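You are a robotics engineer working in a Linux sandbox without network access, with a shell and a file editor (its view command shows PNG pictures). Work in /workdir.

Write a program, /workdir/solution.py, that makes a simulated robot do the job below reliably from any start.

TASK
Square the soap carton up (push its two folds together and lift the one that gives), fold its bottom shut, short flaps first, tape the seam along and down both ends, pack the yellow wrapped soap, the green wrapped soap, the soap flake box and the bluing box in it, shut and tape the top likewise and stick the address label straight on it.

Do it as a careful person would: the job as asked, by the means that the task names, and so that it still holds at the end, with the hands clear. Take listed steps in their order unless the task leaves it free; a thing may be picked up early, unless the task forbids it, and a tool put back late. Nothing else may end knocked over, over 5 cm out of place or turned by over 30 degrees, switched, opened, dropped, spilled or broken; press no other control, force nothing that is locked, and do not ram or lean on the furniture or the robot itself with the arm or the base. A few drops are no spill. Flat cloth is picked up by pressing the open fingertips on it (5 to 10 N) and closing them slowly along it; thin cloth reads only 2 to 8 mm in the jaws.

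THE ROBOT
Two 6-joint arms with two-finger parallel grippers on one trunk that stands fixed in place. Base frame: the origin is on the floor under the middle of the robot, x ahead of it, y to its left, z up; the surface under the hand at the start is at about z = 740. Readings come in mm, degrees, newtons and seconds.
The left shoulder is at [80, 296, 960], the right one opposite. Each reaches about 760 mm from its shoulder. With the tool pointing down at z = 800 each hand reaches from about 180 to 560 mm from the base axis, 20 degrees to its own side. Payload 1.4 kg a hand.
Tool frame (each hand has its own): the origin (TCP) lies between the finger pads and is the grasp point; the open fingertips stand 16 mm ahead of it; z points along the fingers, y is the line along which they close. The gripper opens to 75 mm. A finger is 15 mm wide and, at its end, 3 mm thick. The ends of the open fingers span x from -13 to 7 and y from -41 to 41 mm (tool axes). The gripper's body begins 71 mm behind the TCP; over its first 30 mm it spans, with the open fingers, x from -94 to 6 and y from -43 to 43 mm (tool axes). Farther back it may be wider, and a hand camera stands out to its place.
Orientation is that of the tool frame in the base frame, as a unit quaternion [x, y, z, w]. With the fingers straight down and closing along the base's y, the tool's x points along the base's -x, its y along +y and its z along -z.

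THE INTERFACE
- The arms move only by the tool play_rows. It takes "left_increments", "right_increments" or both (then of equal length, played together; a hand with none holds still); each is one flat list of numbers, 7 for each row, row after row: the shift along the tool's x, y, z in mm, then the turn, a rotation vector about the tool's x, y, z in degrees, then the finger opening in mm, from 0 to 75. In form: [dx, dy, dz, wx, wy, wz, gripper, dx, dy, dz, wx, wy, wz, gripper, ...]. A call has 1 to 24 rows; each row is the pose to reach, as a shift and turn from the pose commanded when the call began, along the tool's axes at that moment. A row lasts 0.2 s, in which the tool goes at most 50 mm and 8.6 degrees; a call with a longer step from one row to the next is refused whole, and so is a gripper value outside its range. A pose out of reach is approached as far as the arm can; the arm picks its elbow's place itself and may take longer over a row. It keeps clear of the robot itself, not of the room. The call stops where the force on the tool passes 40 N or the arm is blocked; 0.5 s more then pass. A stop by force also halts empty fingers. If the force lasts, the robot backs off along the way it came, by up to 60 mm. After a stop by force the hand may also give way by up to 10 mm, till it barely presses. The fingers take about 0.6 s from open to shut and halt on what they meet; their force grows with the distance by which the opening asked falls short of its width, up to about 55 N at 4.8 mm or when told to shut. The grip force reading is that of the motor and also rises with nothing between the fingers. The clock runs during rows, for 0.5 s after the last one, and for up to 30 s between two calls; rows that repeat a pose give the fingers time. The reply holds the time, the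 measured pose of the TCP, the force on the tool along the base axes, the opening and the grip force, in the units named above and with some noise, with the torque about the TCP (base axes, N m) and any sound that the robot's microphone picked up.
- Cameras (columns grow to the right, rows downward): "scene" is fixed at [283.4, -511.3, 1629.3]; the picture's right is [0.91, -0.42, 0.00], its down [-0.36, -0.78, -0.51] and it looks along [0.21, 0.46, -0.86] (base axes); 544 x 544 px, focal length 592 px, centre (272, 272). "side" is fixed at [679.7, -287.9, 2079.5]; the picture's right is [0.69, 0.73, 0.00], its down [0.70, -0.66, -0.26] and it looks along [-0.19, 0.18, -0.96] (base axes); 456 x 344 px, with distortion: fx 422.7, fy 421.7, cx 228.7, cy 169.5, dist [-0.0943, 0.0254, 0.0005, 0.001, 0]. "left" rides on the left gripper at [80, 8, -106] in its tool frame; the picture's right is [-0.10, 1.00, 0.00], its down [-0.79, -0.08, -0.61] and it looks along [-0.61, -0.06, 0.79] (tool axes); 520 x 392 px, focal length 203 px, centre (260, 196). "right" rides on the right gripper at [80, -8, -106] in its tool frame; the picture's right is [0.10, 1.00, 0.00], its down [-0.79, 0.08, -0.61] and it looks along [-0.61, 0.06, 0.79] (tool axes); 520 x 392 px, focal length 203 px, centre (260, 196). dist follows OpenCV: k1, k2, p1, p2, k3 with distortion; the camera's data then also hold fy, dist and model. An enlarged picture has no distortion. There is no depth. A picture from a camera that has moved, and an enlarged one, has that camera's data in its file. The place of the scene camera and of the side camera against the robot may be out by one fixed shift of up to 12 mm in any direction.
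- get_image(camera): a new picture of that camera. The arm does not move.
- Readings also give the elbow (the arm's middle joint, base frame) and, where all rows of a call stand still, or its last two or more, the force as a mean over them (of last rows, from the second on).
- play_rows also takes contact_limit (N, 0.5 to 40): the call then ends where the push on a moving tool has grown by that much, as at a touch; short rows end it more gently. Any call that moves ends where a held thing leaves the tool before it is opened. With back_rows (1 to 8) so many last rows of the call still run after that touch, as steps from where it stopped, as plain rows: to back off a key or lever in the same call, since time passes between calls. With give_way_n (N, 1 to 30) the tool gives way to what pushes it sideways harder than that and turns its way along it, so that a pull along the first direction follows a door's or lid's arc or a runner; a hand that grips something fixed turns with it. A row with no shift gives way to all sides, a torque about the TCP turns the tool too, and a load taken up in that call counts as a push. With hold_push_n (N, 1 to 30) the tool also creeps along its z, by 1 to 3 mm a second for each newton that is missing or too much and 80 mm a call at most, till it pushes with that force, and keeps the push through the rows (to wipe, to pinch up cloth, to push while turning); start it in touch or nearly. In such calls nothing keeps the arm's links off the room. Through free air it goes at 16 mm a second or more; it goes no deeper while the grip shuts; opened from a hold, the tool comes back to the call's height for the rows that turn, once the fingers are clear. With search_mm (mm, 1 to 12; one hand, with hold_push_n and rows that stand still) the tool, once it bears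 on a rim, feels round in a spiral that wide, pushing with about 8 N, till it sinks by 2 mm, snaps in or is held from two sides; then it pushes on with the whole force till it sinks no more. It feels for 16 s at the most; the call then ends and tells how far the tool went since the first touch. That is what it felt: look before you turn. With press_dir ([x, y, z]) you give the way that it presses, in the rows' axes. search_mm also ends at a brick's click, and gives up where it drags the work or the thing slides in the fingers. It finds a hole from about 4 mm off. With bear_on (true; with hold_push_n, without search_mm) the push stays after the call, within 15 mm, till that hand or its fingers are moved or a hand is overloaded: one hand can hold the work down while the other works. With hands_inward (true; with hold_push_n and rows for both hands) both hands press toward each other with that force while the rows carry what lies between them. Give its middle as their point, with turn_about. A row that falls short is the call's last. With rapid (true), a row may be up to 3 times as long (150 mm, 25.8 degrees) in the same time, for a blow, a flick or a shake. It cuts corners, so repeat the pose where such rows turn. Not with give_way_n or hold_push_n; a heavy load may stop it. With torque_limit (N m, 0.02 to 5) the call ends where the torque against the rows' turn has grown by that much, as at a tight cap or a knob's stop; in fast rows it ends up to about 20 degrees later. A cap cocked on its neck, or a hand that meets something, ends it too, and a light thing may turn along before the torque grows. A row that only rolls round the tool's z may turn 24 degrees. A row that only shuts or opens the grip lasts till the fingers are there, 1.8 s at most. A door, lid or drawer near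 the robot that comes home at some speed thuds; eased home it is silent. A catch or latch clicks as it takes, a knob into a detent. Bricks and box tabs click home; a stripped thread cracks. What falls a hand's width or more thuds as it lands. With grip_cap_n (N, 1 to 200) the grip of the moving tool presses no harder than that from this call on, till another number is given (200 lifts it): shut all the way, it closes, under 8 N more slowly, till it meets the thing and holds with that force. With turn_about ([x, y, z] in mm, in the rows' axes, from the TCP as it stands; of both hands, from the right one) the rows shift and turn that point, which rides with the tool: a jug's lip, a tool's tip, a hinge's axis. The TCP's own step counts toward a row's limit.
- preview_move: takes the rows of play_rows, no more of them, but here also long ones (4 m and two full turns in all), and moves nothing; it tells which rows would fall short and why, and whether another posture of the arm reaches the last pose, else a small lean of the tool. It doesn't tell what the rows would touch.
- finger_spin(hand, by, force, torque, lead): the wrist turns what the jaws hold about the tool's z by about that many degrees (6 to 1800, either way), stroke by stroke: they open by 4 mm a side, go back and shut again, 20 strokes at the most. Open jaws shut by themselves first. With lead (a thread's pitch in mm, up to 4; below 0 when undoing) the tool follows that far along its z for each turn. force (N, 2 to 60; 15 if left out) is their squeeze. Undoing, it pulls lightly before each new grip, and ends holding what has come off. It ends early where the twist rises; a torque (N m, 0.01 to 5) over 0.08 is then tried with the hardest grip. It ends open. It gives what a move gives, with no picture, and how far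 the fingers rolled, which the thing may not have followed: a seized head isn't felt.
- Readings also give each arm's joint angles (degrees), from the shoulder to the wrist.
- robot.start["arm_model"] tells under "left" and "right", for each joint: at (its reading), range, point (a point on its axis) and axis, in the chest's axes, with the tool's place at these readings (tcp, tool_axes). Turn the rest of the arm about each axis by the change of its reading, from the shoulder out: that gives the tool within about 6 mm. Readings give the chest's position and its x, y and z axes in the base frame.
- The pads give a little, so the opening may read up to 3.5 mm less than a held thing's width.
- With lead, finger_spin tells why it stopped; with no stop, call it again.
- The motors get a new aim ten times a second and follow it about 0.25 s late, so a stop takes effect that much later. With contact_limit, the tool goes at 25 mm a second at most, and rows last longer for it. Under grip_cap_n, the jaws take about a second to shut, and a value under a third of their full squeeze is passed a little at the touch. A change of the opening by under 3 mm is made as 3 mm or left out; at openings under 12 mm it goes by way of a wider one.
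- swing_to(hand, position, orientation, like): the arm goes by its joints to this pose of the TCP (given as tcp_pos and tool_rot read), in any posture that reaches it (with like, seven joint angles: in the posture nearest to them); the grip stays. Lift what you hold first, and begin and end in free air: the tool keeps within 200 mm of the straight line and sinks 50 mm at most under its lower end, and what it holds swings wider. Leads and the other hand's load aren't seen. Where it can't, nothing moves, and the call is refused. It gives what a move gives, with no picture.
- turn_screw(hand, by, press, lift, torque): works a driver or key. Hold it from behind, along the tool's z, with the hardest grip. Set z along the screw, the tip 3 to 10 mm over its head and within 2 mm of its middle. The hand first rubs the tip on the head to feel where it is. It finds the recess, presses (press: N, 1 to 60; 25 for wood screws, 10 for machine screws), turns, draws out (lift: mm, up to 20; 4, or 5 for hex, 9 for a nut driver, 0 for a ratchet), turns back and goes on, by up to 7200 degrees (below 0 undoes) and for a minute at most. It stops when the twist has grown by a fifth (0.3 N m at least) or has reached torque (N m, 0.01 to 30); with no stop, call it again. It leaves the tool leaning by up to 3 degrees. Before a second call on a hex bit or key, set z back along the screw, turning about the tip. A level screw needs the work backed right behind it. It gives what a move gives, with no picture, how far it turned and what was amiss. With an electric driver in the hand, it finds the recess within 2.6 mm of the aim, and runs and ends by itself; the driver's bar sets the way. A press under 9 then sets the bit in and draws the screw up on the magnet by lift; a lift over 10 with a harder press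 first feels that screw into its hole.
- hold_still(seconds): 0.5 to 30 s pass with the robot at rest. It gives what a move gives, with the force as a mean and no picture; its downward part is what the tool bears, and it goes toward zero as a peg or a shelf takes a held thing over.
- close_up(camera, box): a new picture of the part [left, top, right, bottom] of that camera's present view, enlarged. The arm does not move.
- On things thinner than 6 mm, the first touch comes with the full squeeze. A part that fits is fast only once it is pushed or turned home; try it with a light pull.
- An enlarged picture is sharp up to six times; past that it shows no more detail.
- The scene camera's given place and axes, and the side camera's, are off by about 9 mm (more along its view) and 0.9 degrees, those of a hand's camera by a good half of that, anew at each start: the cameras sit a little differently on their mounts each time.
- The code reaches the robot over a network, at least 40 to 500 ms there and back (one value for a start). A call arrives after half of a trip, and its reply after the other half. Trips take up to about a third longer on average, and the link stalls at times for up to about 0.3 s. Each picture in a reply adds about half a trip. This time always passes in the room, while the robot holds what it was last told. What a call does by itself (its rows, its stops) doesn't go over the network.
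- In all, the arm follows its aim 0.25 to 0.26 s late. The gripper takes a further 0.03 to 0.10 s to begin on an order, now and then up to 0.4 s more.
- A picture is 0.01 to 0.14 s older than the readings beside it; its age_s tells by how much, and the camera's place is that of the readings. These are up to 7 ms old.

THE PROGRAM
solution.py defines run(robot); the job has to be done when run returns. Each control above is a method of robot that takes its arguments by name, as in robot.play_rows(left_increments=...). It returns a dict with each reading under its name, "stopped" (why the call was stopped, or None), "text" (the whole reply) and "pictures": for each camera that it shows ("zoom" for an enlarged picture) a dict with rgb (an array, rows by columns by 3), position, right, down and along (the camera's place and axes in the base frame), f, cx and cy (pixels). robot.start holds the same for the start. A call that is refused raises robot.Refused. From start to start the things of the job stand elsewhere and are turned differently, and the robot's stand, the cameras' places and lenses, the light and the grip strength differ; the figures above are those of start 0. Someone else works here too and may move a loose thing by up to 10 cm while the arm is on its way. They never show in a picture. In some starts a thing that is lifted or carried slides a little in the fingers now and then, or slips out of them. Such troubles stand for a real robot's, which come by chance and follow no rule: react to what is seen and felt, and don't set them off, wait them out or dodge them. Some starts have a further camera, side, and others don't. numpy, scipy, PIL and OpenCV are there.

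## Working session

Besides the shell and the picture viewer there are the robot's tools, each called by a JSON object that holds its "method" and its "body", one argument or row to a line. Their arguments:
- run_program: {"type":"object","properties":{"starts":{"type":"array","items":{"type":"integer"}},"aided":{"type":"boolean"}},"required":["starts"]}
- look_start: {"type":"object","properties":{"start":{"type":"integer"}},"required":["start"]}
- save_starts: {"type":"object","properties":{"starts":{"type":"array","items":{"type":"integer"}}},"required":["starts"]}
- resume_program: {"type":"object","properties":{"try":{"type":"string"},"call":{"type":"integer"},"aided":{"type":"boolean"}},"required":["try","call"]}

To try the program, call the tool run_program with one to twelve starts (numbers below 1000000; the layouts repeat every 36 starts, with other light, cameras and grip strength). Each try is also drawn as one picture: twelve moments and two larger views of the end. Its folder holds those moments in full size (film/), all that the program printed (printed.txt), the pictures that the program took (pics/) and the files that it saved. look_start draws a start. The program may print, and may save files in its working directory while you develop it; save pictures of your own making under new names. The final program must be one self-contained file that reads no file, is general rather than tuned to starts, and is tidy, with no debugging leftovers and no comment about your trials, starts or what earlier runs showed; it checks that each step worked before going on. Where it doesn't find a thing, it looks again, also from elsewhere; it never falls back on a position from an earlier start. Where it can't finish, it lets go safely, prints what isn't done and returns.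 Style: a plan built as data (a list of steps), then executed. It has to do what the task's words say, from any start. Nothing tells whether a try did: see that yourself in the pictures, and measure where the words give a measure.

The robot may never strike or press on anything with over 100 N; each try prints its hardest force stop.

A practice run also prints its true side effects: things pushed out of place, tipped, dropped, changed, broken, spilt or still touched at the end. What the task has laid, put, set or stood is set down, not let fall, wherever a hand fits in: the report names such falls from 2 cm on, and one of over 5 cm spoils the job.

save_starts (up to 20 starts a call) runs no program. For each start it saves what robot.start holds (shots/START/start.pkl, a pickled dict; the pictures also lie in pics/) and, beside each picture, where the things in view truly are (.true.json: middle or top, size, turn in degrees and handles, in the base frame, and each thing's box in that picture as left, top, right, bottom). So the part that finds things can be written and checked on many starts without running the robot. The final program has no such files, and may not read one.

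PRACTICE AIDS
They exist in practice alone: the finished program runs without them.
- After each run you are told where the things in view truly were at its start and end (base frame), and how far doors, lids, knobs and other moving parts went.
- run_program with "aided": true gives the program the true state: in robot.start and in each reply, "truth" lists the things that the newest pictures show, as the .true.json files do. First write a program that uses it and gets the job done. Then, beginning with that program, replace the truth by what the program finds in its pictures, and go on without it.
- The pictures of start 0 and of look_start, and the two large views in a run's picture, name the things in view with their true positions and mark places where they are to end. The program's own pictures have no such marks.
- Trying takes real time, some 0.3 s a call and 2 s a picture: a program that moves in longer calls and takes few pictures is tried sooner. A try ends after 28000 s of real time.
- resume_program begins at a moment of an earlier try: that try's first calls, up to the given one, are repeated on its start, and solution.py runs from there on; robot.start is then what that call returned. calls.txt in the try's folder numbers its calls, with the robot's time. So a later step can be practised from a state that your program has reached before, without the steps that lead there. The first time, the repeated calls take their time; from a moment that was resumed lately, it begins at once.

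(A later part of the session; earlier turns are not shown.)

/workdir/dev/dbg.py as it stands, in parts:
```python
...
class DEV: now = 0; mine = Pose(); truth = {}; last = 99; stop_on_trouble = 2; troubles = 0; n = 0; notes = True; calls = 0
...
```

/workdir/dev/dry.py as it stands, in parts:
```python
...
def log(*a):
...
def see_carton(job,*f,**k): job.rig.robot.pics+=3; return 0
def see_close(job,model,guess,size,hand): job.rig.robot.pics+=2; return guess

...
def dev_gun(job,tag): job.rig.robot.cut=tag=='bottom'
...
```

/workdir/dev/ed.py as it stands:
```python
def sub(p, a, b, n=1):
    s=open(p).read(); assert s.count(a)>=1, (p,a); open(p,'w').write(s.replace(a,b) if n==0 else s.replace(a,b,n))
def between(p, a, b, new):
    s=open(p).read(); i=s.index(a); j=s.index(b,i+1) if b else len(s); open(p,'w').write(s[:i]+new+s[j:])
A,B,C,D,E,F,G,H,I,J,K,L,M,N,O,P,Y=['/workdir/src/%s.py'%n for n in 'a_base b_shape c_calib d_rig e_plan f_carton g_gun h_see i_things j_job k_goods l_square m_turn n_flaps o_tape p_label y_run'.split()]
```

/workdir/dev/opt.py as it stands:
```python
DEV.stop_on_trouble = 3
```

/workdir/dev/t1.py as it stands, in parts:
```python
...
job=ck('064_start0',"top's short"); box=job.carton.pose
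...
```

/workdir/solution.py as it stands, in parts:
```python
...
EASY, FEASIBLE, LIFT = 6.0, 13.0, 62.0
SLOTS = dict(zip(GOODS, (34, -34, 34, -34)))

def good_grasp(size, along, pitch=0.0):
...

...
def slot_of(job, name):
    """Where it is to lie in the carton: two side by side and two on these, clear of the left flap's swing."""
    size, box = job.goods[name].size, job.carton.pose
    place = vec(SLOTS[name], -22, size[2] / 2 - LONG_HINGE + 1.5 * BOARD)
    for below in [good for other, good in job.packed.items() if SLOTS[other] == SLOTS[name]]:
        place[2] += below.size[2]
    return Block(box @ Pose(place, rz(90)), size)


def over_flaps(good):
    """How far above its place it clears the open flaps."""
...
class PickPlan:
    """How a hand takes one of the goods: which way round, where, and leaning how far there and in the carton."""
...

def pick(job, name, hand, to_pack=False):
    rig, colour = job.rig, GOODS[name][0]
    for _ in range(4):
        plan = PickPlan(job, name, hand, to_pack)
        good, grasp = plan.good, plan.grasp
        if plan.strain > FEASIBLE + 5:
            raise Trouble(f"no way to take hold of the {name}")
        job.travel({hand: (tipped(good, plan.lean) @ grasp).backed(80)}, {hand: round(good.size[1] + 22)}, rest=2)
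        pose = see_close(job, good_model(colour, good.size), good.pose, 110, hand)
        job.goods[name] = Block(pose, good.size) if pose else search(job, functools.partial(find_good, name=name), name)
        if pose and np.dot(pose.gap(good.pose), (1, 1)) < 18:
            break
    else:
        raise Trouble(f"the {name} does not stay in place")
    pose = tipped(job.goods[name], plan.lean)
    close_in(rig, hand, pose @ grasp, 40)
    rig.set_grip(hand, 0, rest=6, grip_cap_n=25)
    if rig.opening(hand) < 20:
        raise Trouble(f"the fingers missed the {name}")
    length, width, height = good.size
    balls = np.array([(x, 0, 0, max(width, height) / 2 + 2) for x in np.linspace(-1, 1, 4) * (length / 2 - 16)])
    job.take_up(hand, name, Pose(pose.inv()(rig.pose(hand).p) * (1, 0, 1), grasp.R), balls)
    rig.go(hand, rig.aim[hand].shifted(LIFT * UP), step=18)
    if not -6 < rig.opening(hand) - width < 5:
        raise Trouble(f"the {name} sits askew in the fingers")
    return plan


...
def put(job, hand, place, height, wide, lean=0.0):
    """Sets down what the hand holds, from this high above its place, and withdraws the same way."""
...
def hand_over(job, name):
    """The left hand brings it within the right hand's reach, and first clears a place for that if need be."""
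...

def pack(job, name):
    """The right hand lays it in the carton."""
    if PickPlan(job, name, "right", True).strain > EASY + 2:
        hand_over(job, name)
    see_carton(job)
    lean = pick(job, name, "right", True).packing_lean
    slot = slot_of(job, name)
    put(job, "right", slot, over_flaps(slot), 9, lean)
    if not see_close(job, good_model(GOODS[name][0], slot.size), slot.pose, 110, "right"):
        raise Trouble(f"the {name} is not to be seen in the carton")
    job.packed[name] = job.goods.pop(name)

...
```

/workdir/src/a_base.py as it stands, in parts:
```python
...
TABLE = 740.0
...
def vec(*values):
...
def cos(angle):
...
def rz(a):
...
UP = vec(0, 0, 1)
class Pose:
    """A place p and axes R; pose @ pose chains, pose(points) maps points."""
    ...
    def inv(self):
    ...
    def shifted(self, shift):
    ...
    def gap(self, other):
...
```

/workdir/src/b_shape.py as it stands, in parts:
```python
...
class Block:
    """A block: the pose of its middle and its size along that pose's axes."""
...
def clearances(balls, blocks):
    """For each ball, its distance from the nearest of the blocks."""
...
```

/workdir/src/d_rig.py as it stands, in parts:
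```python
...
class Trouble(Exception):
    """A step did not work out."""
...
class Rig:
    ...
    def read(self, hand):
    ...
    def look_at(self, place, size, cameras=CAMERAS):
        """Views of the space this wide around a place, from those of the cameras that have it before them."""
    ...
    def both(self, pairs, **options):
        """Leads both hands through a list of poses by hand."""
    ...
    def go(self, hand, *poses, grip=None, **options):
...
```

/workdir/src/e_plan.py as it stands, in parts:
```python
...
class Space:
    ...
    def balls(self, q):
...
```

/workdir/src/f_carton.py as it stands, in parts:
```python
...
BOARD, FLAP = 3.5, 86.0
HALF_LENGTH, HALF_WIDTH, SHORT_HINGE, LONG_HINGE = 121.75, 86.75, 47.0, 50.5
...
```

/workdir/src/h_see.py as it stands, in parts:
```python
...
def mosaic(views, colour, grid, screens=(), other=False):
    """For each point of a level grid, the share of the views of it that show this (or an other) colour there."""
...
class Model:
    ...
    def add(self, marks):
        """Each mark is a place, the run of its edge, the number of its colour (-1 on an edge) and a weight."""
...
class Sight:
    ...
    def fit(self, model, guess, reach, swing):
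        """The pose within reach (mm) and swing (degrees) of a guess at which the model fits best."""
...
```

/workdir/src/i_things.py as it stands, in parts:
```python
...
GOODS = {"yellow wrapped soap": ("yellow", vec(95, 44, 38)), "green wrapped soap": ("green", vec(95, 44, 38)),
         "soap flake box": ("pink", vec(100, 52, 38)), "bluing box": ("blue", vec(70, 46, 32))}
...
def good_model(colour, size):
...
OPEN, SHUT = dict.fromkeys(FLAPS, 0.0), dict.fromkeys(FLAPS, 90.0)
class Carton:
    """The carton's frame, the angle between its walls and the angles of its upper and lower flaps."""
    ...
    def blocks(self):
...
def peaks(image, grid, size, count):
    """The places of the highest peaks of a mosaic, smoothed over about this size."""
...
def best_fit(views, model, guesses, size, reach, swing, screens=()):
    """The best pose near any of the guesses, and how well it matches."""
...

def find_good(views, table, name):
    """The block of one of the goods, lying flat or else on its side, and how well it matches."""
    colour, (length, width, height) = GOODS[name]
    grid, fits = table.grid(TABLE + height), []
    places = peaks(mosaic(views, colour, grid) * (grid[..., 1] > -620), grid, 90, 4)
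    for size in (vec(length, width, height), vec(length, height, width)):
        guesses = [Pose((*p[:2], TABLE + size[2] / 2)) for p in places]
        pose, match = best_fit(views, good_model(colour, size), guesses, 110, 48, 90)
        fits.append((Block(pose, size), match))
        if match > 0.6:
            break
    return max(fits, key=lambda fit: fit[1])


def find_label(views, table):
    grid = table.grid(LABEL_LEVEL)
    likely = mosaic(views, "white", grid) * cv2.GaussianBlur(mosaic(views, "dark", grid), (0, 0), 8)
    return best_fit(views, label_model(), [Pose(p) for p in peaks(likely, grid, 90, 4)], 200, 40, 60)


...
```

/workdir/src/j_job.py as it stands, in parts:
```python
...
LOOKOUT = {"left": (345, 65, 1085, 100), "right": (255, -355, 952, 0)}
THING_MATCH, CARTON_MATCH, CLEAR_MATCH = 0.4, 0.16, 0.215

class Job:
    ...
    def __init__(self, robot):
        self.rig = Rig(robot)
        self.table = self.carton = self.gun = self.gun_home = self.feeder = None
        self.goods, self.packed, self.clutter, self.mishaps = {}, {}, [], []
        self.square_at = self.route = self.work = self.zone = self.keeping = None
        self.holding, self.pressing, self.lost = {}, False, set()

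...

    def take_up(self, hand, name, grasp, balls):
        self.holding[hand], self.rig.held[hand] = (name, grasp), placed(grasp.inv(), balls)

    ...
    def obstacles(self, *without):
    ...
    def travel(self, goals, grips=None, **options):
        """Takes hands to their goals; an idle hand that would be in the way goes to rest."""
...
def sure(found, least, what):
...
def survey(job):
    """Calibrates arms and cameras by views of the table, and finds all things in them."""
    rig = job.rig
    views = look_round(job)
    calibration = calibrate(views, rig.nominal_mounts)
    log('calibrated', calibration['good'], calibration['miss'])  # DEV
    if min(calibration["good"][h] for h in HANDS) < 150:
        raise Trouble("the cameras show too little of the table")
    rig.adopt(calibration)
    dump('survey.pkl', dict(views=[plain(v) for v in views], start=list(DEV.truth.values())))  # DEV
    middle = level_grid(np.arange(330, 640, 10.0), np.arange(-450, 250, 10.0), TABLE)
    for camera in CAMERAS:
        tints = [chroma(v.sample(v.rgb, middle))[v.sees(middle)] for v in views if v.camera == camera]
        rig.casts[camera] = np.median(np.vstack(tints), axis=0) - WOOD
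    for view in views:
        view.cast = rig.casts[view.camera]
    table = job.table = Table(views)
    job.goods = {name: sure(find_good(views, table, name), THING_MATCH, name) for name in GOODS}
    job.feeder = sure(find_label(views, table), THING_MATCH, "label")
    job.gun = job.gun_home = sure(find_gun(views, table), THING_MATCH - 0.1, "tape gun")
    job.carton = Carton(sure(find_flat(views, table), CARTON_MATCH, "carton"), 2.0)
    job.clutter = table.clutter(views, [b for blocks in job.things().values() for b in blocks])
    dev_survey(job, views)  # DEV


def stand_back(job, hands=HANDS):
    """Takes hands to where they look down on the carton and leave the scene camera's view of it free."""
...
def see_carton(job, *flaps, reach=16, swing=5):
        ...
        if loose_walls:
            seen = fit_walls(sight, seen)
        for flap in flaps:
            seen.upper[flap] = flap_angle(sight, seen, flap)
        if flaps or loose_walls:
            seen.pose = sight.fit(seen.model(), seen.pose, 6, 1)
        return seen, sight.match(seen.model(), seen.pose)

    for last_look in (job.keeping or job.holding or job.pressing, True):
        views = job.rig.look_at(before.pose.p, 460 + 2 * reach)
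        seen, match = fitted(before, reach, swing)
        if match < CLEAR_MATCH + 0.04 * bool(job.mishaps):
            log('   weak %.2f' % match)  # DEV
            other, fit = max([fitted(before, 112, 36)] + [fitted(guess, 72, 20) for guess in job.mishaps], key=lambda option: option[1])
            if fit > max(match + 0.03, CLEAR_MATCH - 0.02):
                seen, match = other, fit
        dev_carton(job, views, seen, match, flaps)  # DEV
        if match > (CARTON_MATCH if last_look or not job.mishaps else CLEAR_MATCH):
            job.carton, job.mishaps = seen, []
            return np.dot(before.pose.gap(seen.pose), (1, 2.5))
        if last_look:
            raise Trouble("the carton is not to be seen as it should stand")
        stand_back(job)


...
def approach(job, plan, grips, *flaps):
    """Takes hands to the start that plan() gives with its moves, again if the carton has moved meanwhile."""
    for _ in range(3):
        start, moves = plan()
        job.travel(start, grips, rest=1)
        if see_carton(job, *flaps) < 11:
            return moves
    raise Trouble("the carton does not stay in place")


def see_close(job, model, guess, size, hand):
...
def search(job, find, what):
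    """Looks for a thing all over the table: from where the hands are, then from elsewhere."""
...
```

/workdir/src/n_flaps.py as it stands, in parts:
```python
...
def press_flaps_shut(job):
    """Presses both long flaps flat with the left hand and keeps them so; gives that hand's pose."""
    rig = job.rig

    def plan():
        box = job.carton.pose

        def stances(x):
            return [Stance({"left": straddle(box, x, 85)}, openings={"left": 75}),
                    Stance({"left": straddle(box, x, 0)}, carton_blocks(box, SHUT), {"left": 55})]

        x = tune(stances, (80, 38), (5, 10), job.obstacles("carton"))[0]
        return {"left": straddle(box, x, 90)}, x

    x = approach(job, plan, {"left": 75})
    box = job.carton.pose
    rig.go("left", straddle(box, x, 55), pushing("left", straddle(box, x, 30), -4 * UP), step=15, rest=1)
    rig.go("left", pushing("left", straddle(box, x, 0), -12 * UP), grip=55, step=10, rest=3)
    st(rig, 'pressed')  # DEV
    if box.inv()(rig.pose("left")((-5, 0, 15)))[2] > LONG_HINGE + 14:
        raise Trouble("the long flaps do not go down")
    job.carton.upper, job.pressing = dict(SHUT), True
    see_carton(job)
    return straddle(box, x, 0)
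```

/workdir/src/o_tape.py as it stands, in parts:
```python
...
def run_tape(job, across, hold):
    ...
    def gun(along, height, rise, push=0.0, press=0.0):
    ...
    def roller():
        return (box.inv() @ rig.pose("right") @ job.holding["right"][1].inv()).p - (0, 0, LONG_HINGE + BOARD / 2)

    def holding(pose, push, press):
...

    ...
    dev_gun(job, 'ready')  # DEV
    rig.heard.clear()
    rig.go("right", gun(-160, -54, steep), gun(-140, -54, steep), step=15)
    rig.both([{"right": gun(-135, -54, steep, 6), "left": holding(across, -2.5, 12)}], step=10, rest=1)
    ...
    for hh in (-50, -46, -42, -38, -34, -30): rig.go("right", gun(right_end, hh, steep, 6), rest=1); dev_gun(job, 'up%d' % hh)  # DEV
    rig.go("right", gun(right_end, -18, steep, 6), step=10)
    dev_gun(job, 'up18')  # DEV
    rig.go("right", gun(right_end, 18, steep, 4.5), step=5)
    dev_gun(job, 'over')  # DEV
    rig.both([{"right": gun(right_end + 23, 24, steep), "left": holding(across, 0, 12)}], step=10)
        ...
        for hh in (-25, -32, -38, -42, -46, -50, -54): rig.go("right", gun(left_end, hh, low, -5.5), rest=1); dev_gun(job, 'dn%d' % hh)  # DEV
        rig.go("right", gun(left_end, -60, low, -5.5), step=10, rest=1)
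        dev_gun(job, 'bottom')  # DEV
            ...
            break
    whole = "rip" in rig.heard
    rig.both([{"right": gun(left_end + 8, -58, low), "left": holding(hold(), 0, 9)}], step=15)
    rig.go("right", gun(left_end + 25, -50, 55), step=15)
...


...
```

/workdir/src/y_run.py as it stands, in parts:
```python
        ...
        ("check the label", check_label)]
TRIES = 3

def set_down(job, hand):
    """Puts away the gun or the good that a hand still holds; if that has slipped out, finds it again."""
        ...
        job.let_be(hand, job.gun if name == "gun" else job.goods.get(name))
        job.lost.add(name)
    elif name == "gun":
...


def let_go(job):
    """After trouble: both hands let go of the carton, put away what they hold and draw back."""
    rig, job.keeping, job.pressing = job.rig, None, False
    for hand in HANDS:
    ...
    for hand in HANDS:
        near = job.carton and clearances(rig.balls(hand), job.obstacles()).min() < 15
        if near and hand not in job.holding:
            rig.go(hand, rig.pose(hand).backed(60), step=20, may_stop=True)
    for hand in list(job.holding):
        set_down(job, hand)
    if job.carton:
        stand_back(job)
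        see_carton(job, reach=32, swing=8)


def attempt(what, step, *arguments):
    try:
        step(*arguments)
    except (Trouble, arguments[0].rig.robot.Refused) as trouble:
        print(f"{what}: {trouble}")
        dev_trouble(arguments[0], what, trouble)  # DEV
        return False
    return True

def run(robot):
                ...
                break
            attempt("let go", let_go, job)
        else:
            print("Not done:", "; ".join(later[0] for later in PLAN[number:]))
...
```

View /workdir/runs/065_start0/film.png

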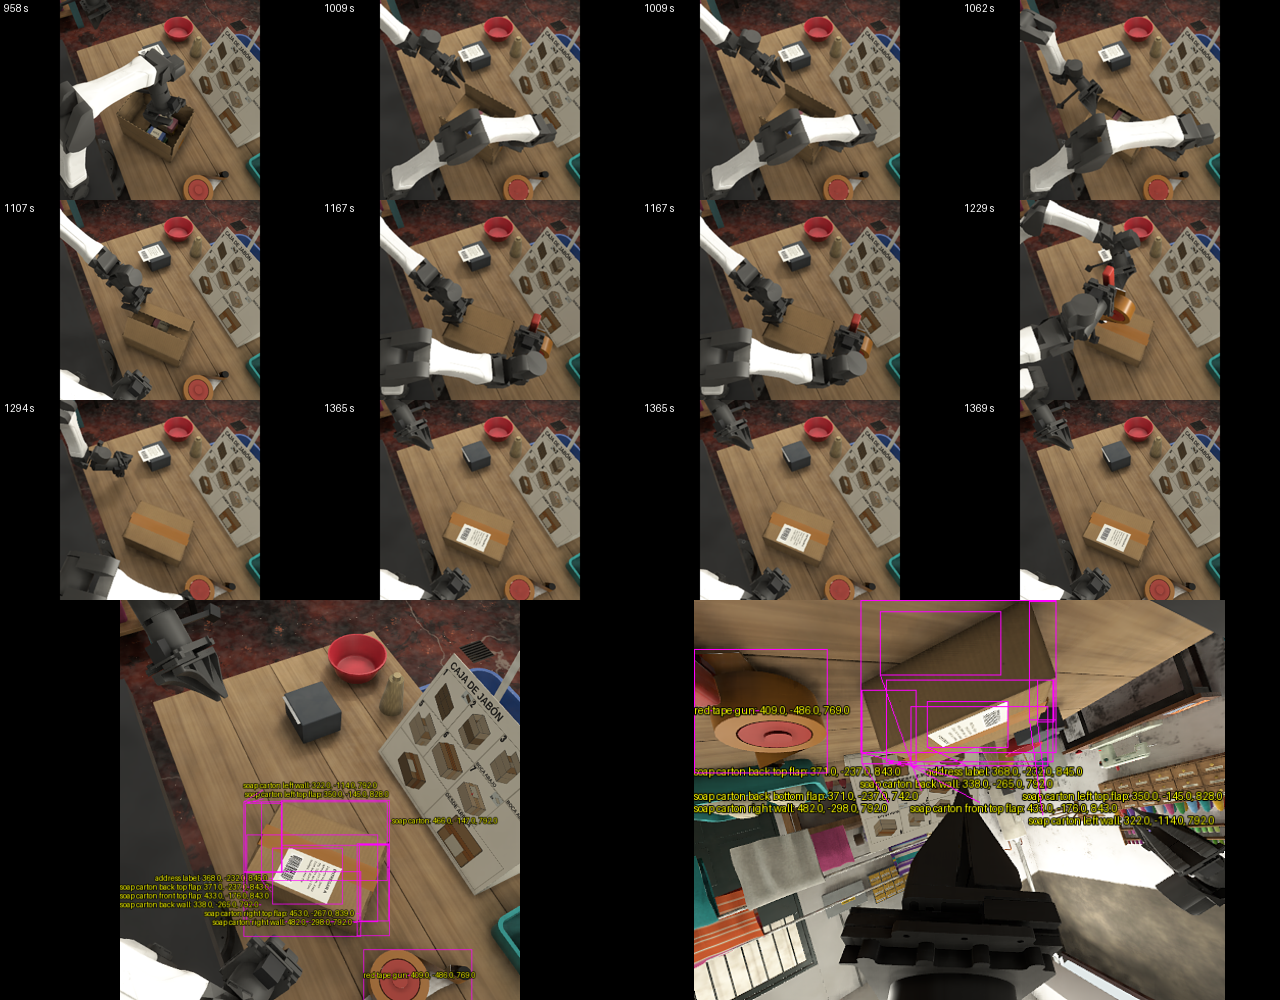

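```bash
cd /workdir; cat src/m_turn.py; grep -h "moved [2-9][0-9] \|moved 1[0-9][0-9] " runs/06[0-3]*/log.txt | cut -c1-120 | head -20
```

```text
# ---------------------------------------------------------------- turning the carton between two fingertips

def pinch_pose(axis, hand, x, gap=0.0):
    """Closed fingertips on a short wall, where the y of axis meets it."""
    slant, swing, roll = x
    normal, along = -SIDE[hand] * axis.R[:, 1], axis.R @ vec(sin(swing), 0, -cos(swing))
    axes = tool_axes(along * sin(slant) - normal * cos(slant), np.cross(axis.R[:, 1], along)) @ rz(-SIDE[hand] * roll)
    return touching(axes, axis.p + normal * (HALF_LENGTH + BOARD / 2), normal, gap)


def pinching(axis, hand, x, squeeze):
    return pushing(hand, pinch_pose(axis, hand, x), squeeze * SIDE[hand] * axis.R[:, 1] + 0.6 * UP)


def pinch_evenly(rig, axis, leans, squeeze):
    """Pinches with the two fingertips right across from each other, or else the open carton would be sheared.
    Gives the shift of each hand's command that this took."""
    shifts = dict.fromkeys(HANDS, np.zeros(3))

    def poses(gap):
        return {h: pinch_pose(axis, h, leans[h], gap).shifted(shifts[h]) for h in HANDS}

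    def misses():
        return {h: (rig.pose(h)(TIP) - pinch_pose(axis, h, leans[h])(TIP)) @ axis.R * (1, 0, 1) @ axis.R.T for h in HANDS}

    rig.both([poses(5)], step=12, rest=2)
    for attempt in range(4):
        shifts = {h: shifts[h] - (0.8 if attempt else 1) * miss for h, miss in misses().items()}
        rig.both([poses(8), poses(-3)] + [{h: pinching(axis, h, leans[h], squeeze).shifted(shifts[h]) for h in HANDS}], step=8, rest=1)
        log('  misses', *[miss @ axis.R for miss in misses().values()])  # DEV
        if math.dist(*misses().values()) < (0.42 + 0.2 * attempt) * squeeze:
            return shifts
    raise Trouble("the fingertips do not meet the carton evenly")


def carry(job, stages_of, result):
    """Pinches the carton and takes the pinch through stages (lists of axes), pausing after each for it to swing;
    then checks that it stands as the result should."""
    rig, squeeze = job.rig, 8.0 if result.lower == SHUT else 4.8

    def plan():
        stages, leans = stages_of(job.carton.pose), {}
        axes = [axis for stage in stages for axis in stage]
        keys = [(axes[0], 25), (axes[-1], 25), (axes[0], 0)] + [(stage[-1], 0) for stage in stages]
        for hand in HANDS:
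            def stances(x):
                at_walls = [Stance({hand: pinch_pose(axis, hand, x, gap)}, [Block(axis, (330, 247, 330))]) for axis, gap in keys]
                return at_walls + [Stance({hand: pinching(axis, hand, x, 0.6 * squeeze)}) for axis, _ in keys[2:]]

            leans[hand], left = tune(stances, (52, 40, -18), (8, 25, 4), job.obstacles("carton"))
            log('  pinch', hand, leans[hand], round(left, 1))  # DEV
        return {h: pinch_pose(axes[0], h, leans[h], 25) for h in HANDS}, leans

    def apart(axis, gap, back=0.0):
        return {h: pinch_pose(axis, h, leans[h], gap).backed(back) for h in HANDS}

    leans = approach(job, plan, dict.fromkeys(HANDS, 0))
    stages = stages_of(job.carton.pose)
    job.mishaps = [job.carton]
    shifts = pinch_evenly(rig, stages[0][0], leans, squeeze)
    dev_note(job, 'pinched')  # DEV
    job.mishaps += [Carton(lying(job.work, wall), wall, result.upper, result.lower) for wall in (88, 65)]
    job.carton = result
    for stage in stages:
        rig.both([{h: pinching(axis, h, leans[h], squeeze).shifted(shifts[h] / 2) for h in HANDS} for axis in stage], step=9, spin=3, rest=3)
        dev_note(job, 'carry')  # DEV
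    rig.both([apart(stages[-1][-1], 25)], step=12, rest=1)
    rig.both([apart(stages[-1][-1], 25, 60)], step=30)
    stand_back(job)
    see_carton(job, reach=48, swing=14)
    if job.carton.lies() or job.carton.lower != result.lower:
        raise Trouble("the carton has slipped from the fingers")


def level_frame(box):
    """The frame on the table under the carton's middle, with its y along the carton's."""
    return Pose((*box.p[:2], TABLE), rz(heading(box.R[:, 1]) - 90))


def ahead(frame, *places):
    return [frame @ Pose((x, 0, z)) for x, z in places]


def at_work(job, lower):
    """The carton as it is to stand in the work place, on open or on shut flaps."""
    return Carton(standing(*job.work.p[:2], heading(job.work.R[:, 0]), lower == SHUT), lower=lower)


def stand_up(job):
    """Lifted near its nearer end, the lying carton swings to hang by that end, and is set down so."""
    result = at_work(job, job.carton.lower)

    def stages(box):
        swing = ahead(level_frame(box), (-36, box.p[2] - TABLE - 5), (-24, 142), (4, 184), (34, 210))
        height = result.pose.p[2] - TABLE + 36
        over, *down = ahead(job.work, (12, 210), (12, height + 9), (-5, height - 3))
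        return [swing, [swing[-1].towards(over, k) for k in np.linspace(0, 1, 6)], down]

    carry(job, stages, result)


def turn_bottom_up(job):
    if job.carton.lies():
        if abs(job.carton.wall - 90) > 9:
            square_up(job)
        stand_up(job)
    bring_to_work(job)


def turn_upright(job):
    """Lifted low and off its middle, the carton swings most of the way over, and is laid on its bottom."""
    def stages(box):
        start = ahead(level_frame(box), (-19, box.p[2] - TABLE - 35), (-19, box.p[2] - TABLE - 15))
        return [start + ahead(job.work, (-5, 145), (0, 164)), ahead(job.work, (-55, 160)),
                ahead(job.work, (-50, 137), (-15, 132), (12, 114), (32, 87), (19, 87))]

    if job.carton.lies():
        stand_up(job)
    elif job.carton.lower == OPEN:
        carry(job, stages, at_work(job, SHUT))
    bring_to_work(job)


def bring_to_work(job):
    """Lifts the standing carton to the work place if it is off."""
    def stages(box):
        height = box.p[2] - TABLE + 28
        start, goal = level_frame(box) @ Pose((0, 0, height)), job.work @ Pose((0, 0, height))
        return [[start] + [start.towards(goal, k).shifted(12 * UP) for k in np.linspace(0, 1, 5)] + [goal]]

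    for attempt in range(3):
        far, turned = level_frame(job.carton.pose).gap(job.work)
        if far < 26 + 8 * attempt and turned < 4.5 + attempt:
            return
        carry(job, stages, Carton(at_work(job, job.carton.lower).pose, job.carton.wall, job.carton.upper, job.carton.lower))
    raise Trouble("the carton does not come to stand in its place")
  v0168_carton m=0.19 slr [ 390.2 -142.6  828.5] 8.3 moved 23 0.5 wall 90  err [-0.3  1.8  0. ] 0.6 TRUE [ 390.4 -144.4 
  v0218_carton m=0.13 slr [ 429.  -136.6  828. ] 47.4 moved 63 90.7 wall 84  err [  6.8 -21.6   3.5] 0.2 TRUE [ 422.2 -1
  v0230_carton m=0.12 slr [ 433.5 -132.8  828. ] 47.2 moved 66 90.6 wall 84  err [ 11.3 -17.9   3.5] -0.1 TRUE [ 422.2 -
  v0248_carton m=0.12 slr [ 429.  -136.6  828. ] 47.4 moved 63 90.7 wall 84  err [  6.8 -21.6   3.5] 0.2 TRUE [ 422.2 -1
  v0264_carton m=0.11 slr [ 432.3 -135.1  828.2] 48.3 moved 64 90.8 wall 85  err [ 10.1 -20.1   3.7] 1.1 TRUE [ 422.2 -1
  v0249_carton m=0.17 slr [ 398.7 -160.5  828.5] 0.4 moved 25 0.9 wall 90  err [ 3.   1.7 -0.2] 0.0 TRUE [ 395.7 -162.2 
  v0316_carton m=0.23 slr [ 421.2 -137.   826. ] 37.8 moved 63 90.0 wall 76  err [ 1.4 -0.9 -0. ] 1.4 TRUE [ 419.8 -136.
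  v0384_carton m=0.24 slr [403.1 -95.6 828.3] 33.9 moved 29 3.8 wall 94  err [ 0.6 -1.2 -0.2] -0.3 TRUE [402.5 -94.4 828
  v0439_carton m=0.20 slr [ 426.5 -142.6  826. ] 32.2 moved 61 90.0 wall 76  err [ 2.9 -0.7  0.2] 0.0 TRUE [ 423.7 -141.
  v0221_carton m=0.19 slr [ 372.8 -188.   876.5] 40.7 moved 47 5.7   err [-8.   9.5  0.5] -0.5 TRUE [ 380.8 -197.5  876.
  v0233_carton m=0.16 slr [ 298.5 -244.   876.5] 58.0 moved 93 17.4   err [-82.3 -46.5   0.5] 16.9 TRUE [ 380.8 -197.5  
  v0245_carton m=0.17 slr [ 331.2 -193.8  876.5] 58.0 moved 60 0.0   err [-49.5   3.8   0.5] 16.9 TRUE [ 380.8 -197.5  8
  v0255_carton m=0.16 slr [ 375.8 -167.5  876.5] 46.2 moved 52 11.9   err [-8.1 11.3  0.5] -0.7 TRUE [ 383.9 -178.8  876
  v0172_carton m=0.24 slr [ 394.3 -142.2  828.5] 7.7 moved 22 0.5 wall 91  err [ 3.2  0.6 -0.3] -0.5 TRUE [ 391.1 -142.9
  v0545_carton m=0.30 slr [ 413.  -149.2  876.5] 39.9 moved 22 7.6  {'far': 87, 'near': 72} err [0.5 0.3 0.5] -0.5 TRUE 
  v0467_carton m=0.28 slr [ 398.8 -151.5  876.5] 37.4 moved 28 7.1  {'far': 77, 'near': 74} err [-2.8 -0.3  0.5] 0.1 TRU
  v0252_carton m=0.19 slr [ 398.7 -164.5  828.5] -0.1 moved 24 0.9 wall 90  err [ 3.3  0.8 -0.3] 0.0 TRUE [ 395.5 -165.3
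  v0286_carton m=0.20 slr [ 397.2 -164.5  828.5] 0.1 moved 24 1.1 wall 90  err [ 1.8  0.8 -0.3] 0.2 TRUE [ 395.5 -165.3 
  v1042_carton m=0.24 slr [ 382.8 -135.2  792.2] 30.3 moved 47 3.7  {'left': 103, 'right': 2} err [-1.4 -3.1  0.2] 0.4 T
  v0171_carton m=0.26 slr [ 390.6 -143.5  828.5] 8.6 moved 22 0.3 wall 91  err [-1.  -0.3 -0. ] 0.4 TRUE [ 391.6 -143.2 
```

```bash
cd /workdir; cat src/l_square.py
```

```text
# ---------------------------------------------------------------- making room and squaring the carton

PAD, PAD_NORMAL = vec(0, 7.7, 3), vec(0, cos(20), sin(20))
RAMP, LOW_RAMP = -32, -43


def at_fold(hand, front, across, height, lean, force=(0, 0), spin=0.0):
    """A closed hand with its fingertip (left) or the finger's outside (right) in the carton's middle plane."""
    point, axes = (TIP if hand == "left" else PAD), front.R @ rx(lean) @ DOWN @ turn(spin * PAD_NORMAL)
    pose = Pose(front((0, across, height)) - axes @ point, axes)
    return pushing(hand, pose, front.R @ vec(0, *force), point) if any(force) else pose


def at_corner(front, wall, spin, push=0.0, draw=0.0):
    """The right hand under the fold that rises, pushing along the right wall and drawing it round."""
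    force = push * vec(cos(wall), -sin(wall)) + draw * vec(sin(wall), cos(wall))
    return at_fold("right", front, -114 - 170 * cos(wall) - 3 * sin(wall), 7.5 + 170 * sin(wall),
                   np.interp(wall, (35, 65, 90, 135), (0, -25, -28, -36)), force, np.interp(wall, (20, 70), (0, spin)))


def corner_spin(rig, front):
    """The spin of the right hand that leaves its joints most room on the fold's way, and that room."""
    rooms = {spin: min(rig.room("right", at_corner(front, wall, spin)) for wall in (35, 70, 90, 110, 137))
             for spin in range(-60, 61, 10)}
    spin = max(rooms, key=lambda s: min(rooms[s], 15) - abs(s) / 20)
    return spin, rooms[spin]


def flat_block(front):
    return span(front, (-137, 137), (-292, 122), (0, 15))


def squaring_zone(front):
    """The space that carton and hands sweep in squaring and the quarter turn."""
    return [span(front, (-137, 165), (-292, 125), (0, 180)), span(front @ Pose((0, 120, 0), rx(43)), (-137, 137), (0, 175), (-4, 60)),
            span(front, (-12, 45), (120, 215), (0, 100)), span(front, (-20, 100), (130, 235), (28, 100)),
            span(front, (-12, 55), (-332, -290), (0, 100))]


def working_zone(work):
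    return [span(work, (-150, 130), (-135, 135), (0, 250))]


def drag_routes(start, goal):
    back = Pose((goal.p[0], *start.p[1:]), start.R)
    return [[start, goal], [start, back, goal], [start, Pose(back.p, goal.R), goal], [start, Pose(goal.p, start.R), goal]]


def drag_zone(route):
    return [flat_block(a.towards(b, share)) for a, b in zip(route, route[1:]) for share in (0.25, 0.5, 0.75, 1)]


def choose_places(job):
    """Where to square the carton, how to draw it there and where to work on it: in easy reach,
    clear of the feeder and the gun, and with few goods in the way."""
    rig, things, start = job.rig, job.things(), job.carton.front()
    fixed = np.vstack([block.dots() for block in things["feeder"] + things["gun"]])
    goods = [good.dots() for good in job.goods.values()]
    room_now = np.minimum(clearances(fixed, [flat_block(start)]) - 1, 15)

    def crowding(zone, wanted):
        return np.max(wanted - clearances(fixed, zone), initial=0) + 1.5 * sum(clearances(g, zone).min() < 12 for g in goods)

    def work_cost(work):
        off_table = max(0, job.table.near + 135 - work.p[0])
        return crowding(working_zone(work), 22) + math.dist(work.p[:2], (420, -175)) / 8 + off_table / 3

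    job.work = min((Pose((x, y, TABLE), rz(35)) for x in range(385, 441, 11) for y in range(-215, -140, 10)), key=work_cost)
    options = []
    for x, y, yaw in itertools.product(range(370, 441, 14), range(-246, -60, 16), (0, 4, 8)):
        front = Pose((x, y, TABLE), rz(yaw))
        cost = crowding(squaring_zone(front), 15) + max(0, job.table.near + 90 - x) + math.dist((x, y), (400, -170)) / 40
        options.append((cost, front))
    best = np.inf, None, None
    for cost, front in sorted(options, key=lambda option: option[0]):
        if cost > best[0]:
            break
        pressed = {"left": at_fold("left", front, 122, 0, RAMP, (-20, -12)), "right": at_fold("right", front, -286, 36, 0, (22, 0))}
        rooms = [rig.room(h, pose) for h, pose in pressed.items()] + [corner_spin(rig, front)[1]]
        cost += max(0, 10 - min(rooms)) * 1.5
        for route in drag_routes(start, front):
            best = min(best, (cost + crowding(drag_zone(route), room_now) + len(route) / 3, front, route), key=lambda b: b[0])
    cost, job.square_at, job.route = best
    spot = Pose(hand_over_spot(job))
    job.zone = (drag_zone(job.route) + squaring_zone(job.square_at) + working_zone(job.work)
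                + [span(spot, (-55, 55), (-55, 55), (0, 50))])
    log('places', job.square_at.p, heading(job.square_at.R[:, 0]), 'route', len(job.route), 'work', job.work.p, 'cost %.1f %.1f' % (cost, work_cost(job.work)))  # DEV


def make_room(job):
    """Sets aside the goods that lie where the carton and the hands will need room."""
    choose_places(job)
    for _ in range(len(GOODS) + 1):
        in_way = [name for name, good in job.goods.items() if clearances(good.dots(), job.zone[:-1]).min() < 10]
        if not in_way:
            return
        shift_good(job, min(in_way, key=lambda name: PickPlan(job, name, "left").strain), False)
    raise Trouble("goods still lie in the way")


def drag_plan(job, route):
    """For each hand, its pose on the flat carton as a function of the carton's place and of a gap."""
    presses = {}
    for hand, middle in (("left", 25), ("right", -175)):
        def press(x, front, gap=0.0, middle=middle):
            point = front((105 * np.tanh(x[0] / 105), middle + 80 * np.tanh(x[1] / 80), 11))
            return touching(leaning(front, *x[2:]), point, UP, gap)

        def stances(x):
            return [Stance({hand: press(x, front, gap)}, [span(front, (-137, 137), (-292, 122), (0, 10))])
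                    for front in route for gap in (0, 35)]

        usual = (-10, 30, -5, 18, 0) if hand == "left" else (-10, 0, 0, -8, 0)
        x, left = tune(stances, usual, (40, 35, 12, 12, 30), job.obstacles("carton"), [(-70, 110, -30, -35 * SIDE[hand], 0)])
        log('  drag', hand, x, round(left, 1))  # DEV
        presses[hand] = functools.partial(press, x)
    return presses


def draw_near(job):
    """Slides the flat carton to where it is to be squared, under a fingertip of each hand."""
    rig = job.rig
    for attempt in range(3):
        if job.carton.wall > 10 or np.dot(job.carton.front().gap(job.square_at), (1, 4)) < 14 + 8 * attempt:
            return

        def plan():
            route = [job.carton.front()] + job.route[1:][-1 if attempt else 0:]
            presses = drag_plan(job, route)
            return {h: presses[h](route[0], 35) for h in HANDS}, (route, presses)

        route, presses = approach(job, plan, dict.fromkeys(HANDS, 0))

        def pressing(front, toward):
            drags = {h: presses[h](toward)(TIP) - presses[h](front)(TIP) for h in HANDS}
            return {h: pushing(h, presses[h](front), 3 * d / (np.linalg.norm(d) + 0.5) - 7 * UP) for h, d in drags.items()}

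        rig.both([{h: presses[h](route[0]) for h in HANDS}, pressing(route[0], route[0])], step=12, rest=1)
        rig.both([pressing(a.towards(b, k), a.towards(b, k + 0.1)) for a, b in zip(route, route[1:])
                  for k in np.linspace(0, 1, 5)], step=12, spin=3, rest=2)
        st(rig, 'dragged')  # DEV
        rig.both([pressing(route[-1], route[-1]), {h: presses[h](route[-1], 60) for h in HANDS}], step=15, rest=1)
        job.carton.pose = lying(route[-1], job.carton.wall)
        see_carton(job, reach=48, swing=12)
    raise Trouble("the flat carton does not come along")


def square_up(job):
    """Pushes the two folds together and lifts the right one, then leans the walls over so that they stay square."""
    rig = job.rig

    def plan():
        front, wall = job.carton.front(), job.carton.wall
        right = at_fold("right", front, -308, 50, 0) if wall < 10 else at_corner(front, wall, 0).shifted(front.R @ (0, -25, 25))
        return {"left": at_fold("left", front, 160 + max(0, wall - 60), 50, RAMP if wall < 60 else LOW_RAMP), "right": right}, None

    approach(job, plan, dict.fromkeys(HANDS, 0))
    front, start = job.carton.front(), job.carton.wall
    spin = corner_spin(rig, front)[0]
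    left, right = (functools.partial(at_fold, hand, front) for hand in HANDS)
    job.mishaps = [Carton(lying(front, wall), wall) for wall in (2, 20, 45, 70)]
    rig.both([{"left": left(135, 8, RAMP if start < 60 else LOW_RAMP),
               "right": right(-308, 20, 0) if start < 10 else at_corner(front, start, spin).shifted(front.R @ (0, -18, 6))}], step=20)
    if start < 10:
        rig.follow({"left": [left(128, 2, RAMP), left(122, 0, RAMP, (-6, -8)), left(122, 0, RAMP, (-7, -12))],
                    "right": [right(-297, 13, 0, (0, -2)), right(-290, 13, 0, (4, -1)), right(-290, 13, 0, (7, 0)),
                              right(-288, 36, 0, (8, 2))]}, step=8)
        rig.both([{"left": left(122, 0, RAMP, (-20, -12)), "right": right(-286, 36, 0, (22, 0))}], step=10, spin=3, rest=1)
    rising = []
    for wall in np.r_[np.arange(max(15, start), 100, 5), 100]:
        push = np.interp(wall, (10, 25, 45, 80, 100), (20, 13, 7, 6, 8)) * (1 if start < 10 else min(1, (wall - start + 4) / 14))
        rising.append({"left": left(124, 0, np.interp(wall, (55, 95), (RAMP, LOW_RAMP)), (-push * max(0, cos(wall)) - 1.5, -6)),
                       "right": at_corner(front, wall, spin, push, 2)})
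    rig.both(rising, step=14, spin=4, rest=1)
    dev_note(job, 'square')  # DEV
    job.carton = Carton(lying(front, 100), 100)
    rig.go("left", left(140, 16, LOW_RAMP), left(205, 110, LOW_RAMP))
    job.travel({"left": left(320, 190, -15)})
    rig.go("right", *[at_corner(front, wall, spin, 6, 1.8) for wall in np.linspace(105, 138, 7)], step=14)
    rig.wait(8)
    dev_note(job, 'over')  # DEV
    rig.go("right", *[at_corner(front, wall, spin, 3) for wall in np.linspace(138, 88, 8)],
           at_corner(front, 88, spin).shifted(front.R @ (0, -25, 30)), step=20)
    job.carton = Carton(lying(front, 88), 88)
    stand_back(job)
    see_carton(job, reach=32, swing=8)
    if abs(job.carton.wall - 90) > 9:
        raise Trouble("the carton has not come square")
```

```bash
cd /workdir; export OMP_NUM_THREADS=1 OPENBLAS_NUM_THREADS=1; cat > dev/t2.py <<'EOF'
exec(open('dev/ed.py').read())
import re
s=open(O).read()
s=re.sub(r'    +for hh in .*\n','',s).replace("    dev_gun(job, 'up18')  # DEV\n",'')
open(O,'w').write(s)
sub(O, '''    rig.heard.clear()
    rig.go("right", gun(-160''', '''    rig.go("right", gun(-160''')
sub(O, '''    rig.go("right", gun(right_end, -18, steep, 6), step=10)
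    rig.go("right", gun(right_end, 18, steep, 4.5), step=5)
''', '''    rig.go("right", gun(right_end, -18, steep, 6), step=10)
    rig.heard.clear()
    rig.go("right", gun(right_end, 18, steep, 4.5), step=5)
''')
between(O, '''        rig.go("right", gun(left_end, -60, low, -5.5), step=10, rest=1)''', '''    rig.both([{"right": gun(left_end + 8''', '''        rig.go("right", gun(left_end, -40, low, -5.5), step=10)
        dev_gun(job, 'half')  # DEV
        if roller()[2] < -24:
            break
    whole = "rip" in rig.heard and "snap" not in rig.heard
    rig.go("right", gun(left_end, -60, low, -5.5), step=10, rest=1)
    dev_gun(job, 'bottom')  # DEV
''')
sub(J, '''        job.travel(start, grips, rest=1)
        if see_carton(job, *flaps) < 11:
            return moves
''', '''        job.travel(start, grips, rest=1)
        if see_carton(job, *flaps) < 11:
            if any(job.rig.aim[h].gap(start[h])[0] > 10 for h in start):
                job.travel(start, grips, rest=1)
            return moves
''')
sub(J, "THING_MATCH, CARTON_MATCH, CLEAR_MATCH = 0.4, 0.16, 0.215", "THING_MATCH, CARTON_MATCH, CLEAR_MATCH = 0.4, 0.16, 0.215")
sub(J, '''        if match > (CARTON_MATCH if last_look or not job.mishaps else CLEAR_MATCH):''',
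       '''        if match > (CLEAR_MATCH if job.mishaps and not last_look else CARTON_MATCH - 0.04 * (last_look and not job.mishaps)):''')
sub(J, "for last_look in (job.keeping or job.holding or job.pressing, True):", "for last_look in (bool(job.keeping or job.holding or job.pressing), True):")
sub(N, '''    job.carton.upper, job.pressing = dict(SHUT), True
    see_carton(job)
''', '''    ajar, job.carton.upper, job.pressing = job.carton.upper, dict(SHUT), True
    see_carton(job)
    job.mishaps = [Carton(job.carton.pose, 90, ajar, job.carton.lower)] * (ajar != SHUT)
''')
between(I, 'def find_good(', 'def find_label', '''def fit_good(views, name, places, reach, others, screens=()):
    """The block of one of the goods, lying flat or else on its side near one of these places (on what bears it),
    but not where one of the others is; and how well it matches."""
    colour, (length, width, height) = GOODS[name]
    fits = [(None, 0.0)]
    for size, place in itertools.product((vec(length, width, height), vec(length, height, width)), places):
        pose, match = best_fit(views, good_model(colour, size), [place.shifted(size[2] / 2 * UP)], 110, reach, 90, screens)
        if all(math.dist(pose.p, other.pose.p) > 22 for other in others):
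            fits.append((Block(pose, size), match))
        if fits[-1][1] > 0.62:
            break
    return max(fits, key=lambda fit: fit[1])


def find_good(views, table, name, others=()):
    grid = table.grid(TABLE + GOODS[name][1][2])
    places = peaks(mosaic(views, GOODS[name][0], grid) * (grid[..., 1] > -620), grid, 90, 4)
    return fit_good(views, name, [Pose((*p[:2], TABLE)) for p in places], 48, others)


''')
sub(J, '''    job.goods = {name: sure(find_good(views, table, name), THING_MATCH, name) for name in GOODS}
''', '''    for name in sorted(GOODS):
        job.goods[name] = sure(find_good(views, table, name, job.other_goods(name)), THING_MATCH, name)
''')
sub(J, '''    def take_up(self''', '''    def other_goods(self, name):
        return [good for other, good in {**self.goods, **self.packed}.items() if other != name and other not in self.lost]

    def take_up(self''')
sub(K, '''search(job, functools.partial(find_good, name=name), name)''', '''search_good(job, name)''')
sub(K, '''def pick(job, name, hand''', '''def search_good(job, name):
    return search(job, functools.partial(find_good, name=name, others=job.other_goods(name)), name)


def search_carton(job, name):
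    """The block of one of the goods if it lies in the open carton."""
    box, slot = job.carton.pose, slot_of(job, name)
    job.travel({"right": (slot.pose @ good_grasp(slot.size, 12, 4)).shifted(over_flaps(slot) * UP)}, {"right": 60}, rest=1)
    levels = [box @ Pose((0, -10, FLOOR + height), rz(90)) for height in (0, 38)[:1 + bool(job.packed)]]
    good, match = fit_good(job.rig.look_at(box.p, 320), name, levels, 72, job.other_goods(name), job.carton.blocks())
    log('   in carton', name, match, good and box.inv()(good.pose.p))  # DEV
    return good if match > THING_MATCH else None


def pick(job, name, hand''')
sub(K, "size[2] / 2 - LONG_HINGE + 1.5 * BOARD)", "FLOOR + size[2] / 2)")
sub(K, "SLOTS = dict(zip(GOODS, (34, -34, 34, -34)))", "SLOTS, FLOOR = dict(zip(GOODS, (34, -34, 34, -34))), 1.5 * BOARD - LONG_HINGE")
between(K, 'def pack(job, name):', None, '''def lies_packed(job, name):
    """Whether it lies in the carton already: about in its place, or where the hand cannot mend that."""
    good, slot = job.goods[name].pose, slot_of(job, name).pose
    if (np.abs(job.carton.pose.inv()(good.p)[:2]) > (HALF_WIDTH, HALF_LENGTH)).any():
        return False
    in_place = math.dist(good.p, slot.p) < 16 and abs(good.R[:, 0] @ slot.R[:, 0]) > cos(12)
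    return in_place or PickPlan(job, name, "right", True).strain > FEASIBLE + 5


def pack(job, name):
    """The right hand lays it in the carton."""
    if not lies_packed(job, name):
        if not in_carton(job, name) and PickPlan(job, name, "right", True).strain > EASY + 2:
            hand_over(job, name)
        see_carton(job)
        lean = pick(job, name, "right", True).packing_lean
        slot = slot_of(job, name)
        put(job, "right", slot, over_flaps(slot), 9, lean)
        if not see_close(job, good_model(GOODS[name][0], slot.size), slot.pose, 110, "right"):
            job.lost[name] = "right"
            raise Trouble(f"the {name} is not to be seen in its place")
    job.packed[name] = job.goods.pop(name)
''')
between(K, 'def lies_packed', '    in_place = ', '''def in_carton(job, name):
    return (np.abs(job.carton.pose.inv()(job.goods[name].pose.p)[:2]) < (HALF_WIDTH, HALF_LENGTH)).all()


def lies_packed(job, name):
    """Whether it lies in the carton already: about in its place, or where the hand cannot mend that."""
    good, slot = job.goods[name].pose, slot_of(job, name).pose
''')
sub(K, "    return in_place or PickPlan(job, name, \"right\", True).strain > FEASIBLE + 5", "    return in_carton(job, name) and (in_place or PickPlan(job, name, \"right\", True).strain > FEASIBLE + 5)")
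sub(J, "self.lost = {}, False, set()", "self.lost = {}, False, {}")
sub(Y, "job.lost.add(name)", "job.lost[name] = hand")
sub(Y, '''        near = job.carton and clearances(rig.balls(hand), job.obstacles()).min() < 15
        if near and hand not in job.holding:
''', '''        near = job.carton and clearances(rig.balls(hand), job.obstacles()).min() < 15
        if hand == "right" and way_out:
            rig.go(hand, *way_out, step=15, may_stop=True)
        elif near and hand not in job.holding:
''')
sub(Y, "rig, job.keeping, job.pressing = job.rig, None, False", "rig, way_out, job.keeping, job.pressing = job.rig, job.keeping, None, False")
sub(Y, '''    for hand in list(job.holding):
        set_down(job, hand)
    if job.carton:
        stand_back(job)
        see_carton(job, reach=32, swing=8)
''', '''    for hand in list(job.holding):
        set_down(job, hand)


def look_again(job):
    """After trouble: finds the carton as it now stands, and whatever has slipped from the fingers."""
    stand_back(job)
    see_carton(job, reach=32, swing=8)
    while job.lost:
        name, hand = job.lost.popitem()
        if name in GOODS:
            job.goods[name] = hand == "right" and search_carton(job, name) or search_good(job, name)
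        elif name == "gun":
            job.gun = search(job, find_gun, "tape gun")
''')
sub(Y, '''            attempt("let go", let_go, job)
''', '''            if attempt("let go", let_go, job) and job.carton:
                attempt("look again", look_again, job)
''')
sub(Y, "TRIES = 3", "TRIES = 4")
EOF
python3 dev/t2.py; sed -i 's/self.holding, self.pressing, self.lost = {}, False, {}/self.holding, self.pressing, self.lost = {}, False, {}/' src/j_job.py; grep -n "self.lost" src/j_job.py; echo "DEV.stop_on_trouble = 5" > dev/opt.py; ./mk dev/opt.py; cat dev/c8.py | head -20; python3 dev/dry.py 1 2>&1 | cut -c1-180
```

```text
23:        self.holding, self.pressing, self.lost = {}, False, {}
38:        return [good for other, good in {**self.goods, **self.packed}.items() if other != name and other not in self.lost]
21:31:04
exec(open('/workdir/dev/lib.py').read())
import sys
d=pickle.load(open('runs/%s/survey.pkl'%sys.argv[1],'rb')); V=[unplain(v) for v in d['views']]
middle = level_grid(np.arange(330, 640, 10.0), np.arange(-450, 250, 10.0), TABLE)
for camera in CAMERAS:
    cast=np.median(np.vstack([chroma(v.sample(v.rgb, middle))[v.sees(middle)] for v in V if v.camera == camera]), axis=0) - WOOD
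    for v in V:
        if v.camera==camera: v.cast=cast
    print(camera,np.round(cast*100))
T=Table(V); print(T.near,T.left,[(t['name'],t['centre']) for t in d['start'] if 'wrapped' in t['name']])
g=T.grid(TABLE+38); m=mosaic(V,'yellow',g); print(peaks(m,g,90,4)); b,mt=find_good(V,T,'yellow wrapped soap'); print(b.pose.p,mt)
save(np.dstack([(m*255).astype(np.uint8)]*3)[::-1,::-1].repeat(3,0).repeat(3,1))
t=[t for t in d['start'] if 'wrapped' in t['name']][0]; P=Pose(t['centre'],rz(t['yaw'])); M=good_model('yellow',vec(95,44,38)); ims=[]
for v in V:
    if v.sees(P.p[None,None])[0,0]:
        c=v.project(P.p).astype(int); r=int(90*v.f/np.linalg.norm(P.p-v.pose.p)); 
        crop=lambda im: cv2.resize(cv2.getRectSubPix(im,(2*r,2*r),(float(c[0]),float(c[1]))),(170,170))
        ims.append(np.vstack([crop(v.rgb),crop(np.dstack([(coloured(v.rgb,v.cast,'yellow')*255).astype(np.uint8)]*3))]))
        e=P((42,0,19)); px=v.project(e).astype(int); print(v.camera,v.rgb[px[1],px[0]],np.round((chroma(v.rgb[px[1],px[0]])-v.cast)*100))
mm=np.dstack([(m*255).astype(np.uint8)]*3)[::-1,::-1].repeat(2,0).repeat(2,1)
layout 1 sim 995 s, 135 pics, cpu 58
   turn it bottom up: {'l~robot': -1, 'limit r J4': 0}
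   fold the bottom's short flaps: {'limit r J4': 0}
   tape the bottom: {'limit l J3': 0, 'limit l J4': 0}
   turn it upright: {'l~robot': -7}
   fold the top's near long flap: {'strain fold_long_flap': -9, 'l~robot': 3}
   tape the top: {'limit l J3': 0}
   stick the label on: {'arms': 0}
```

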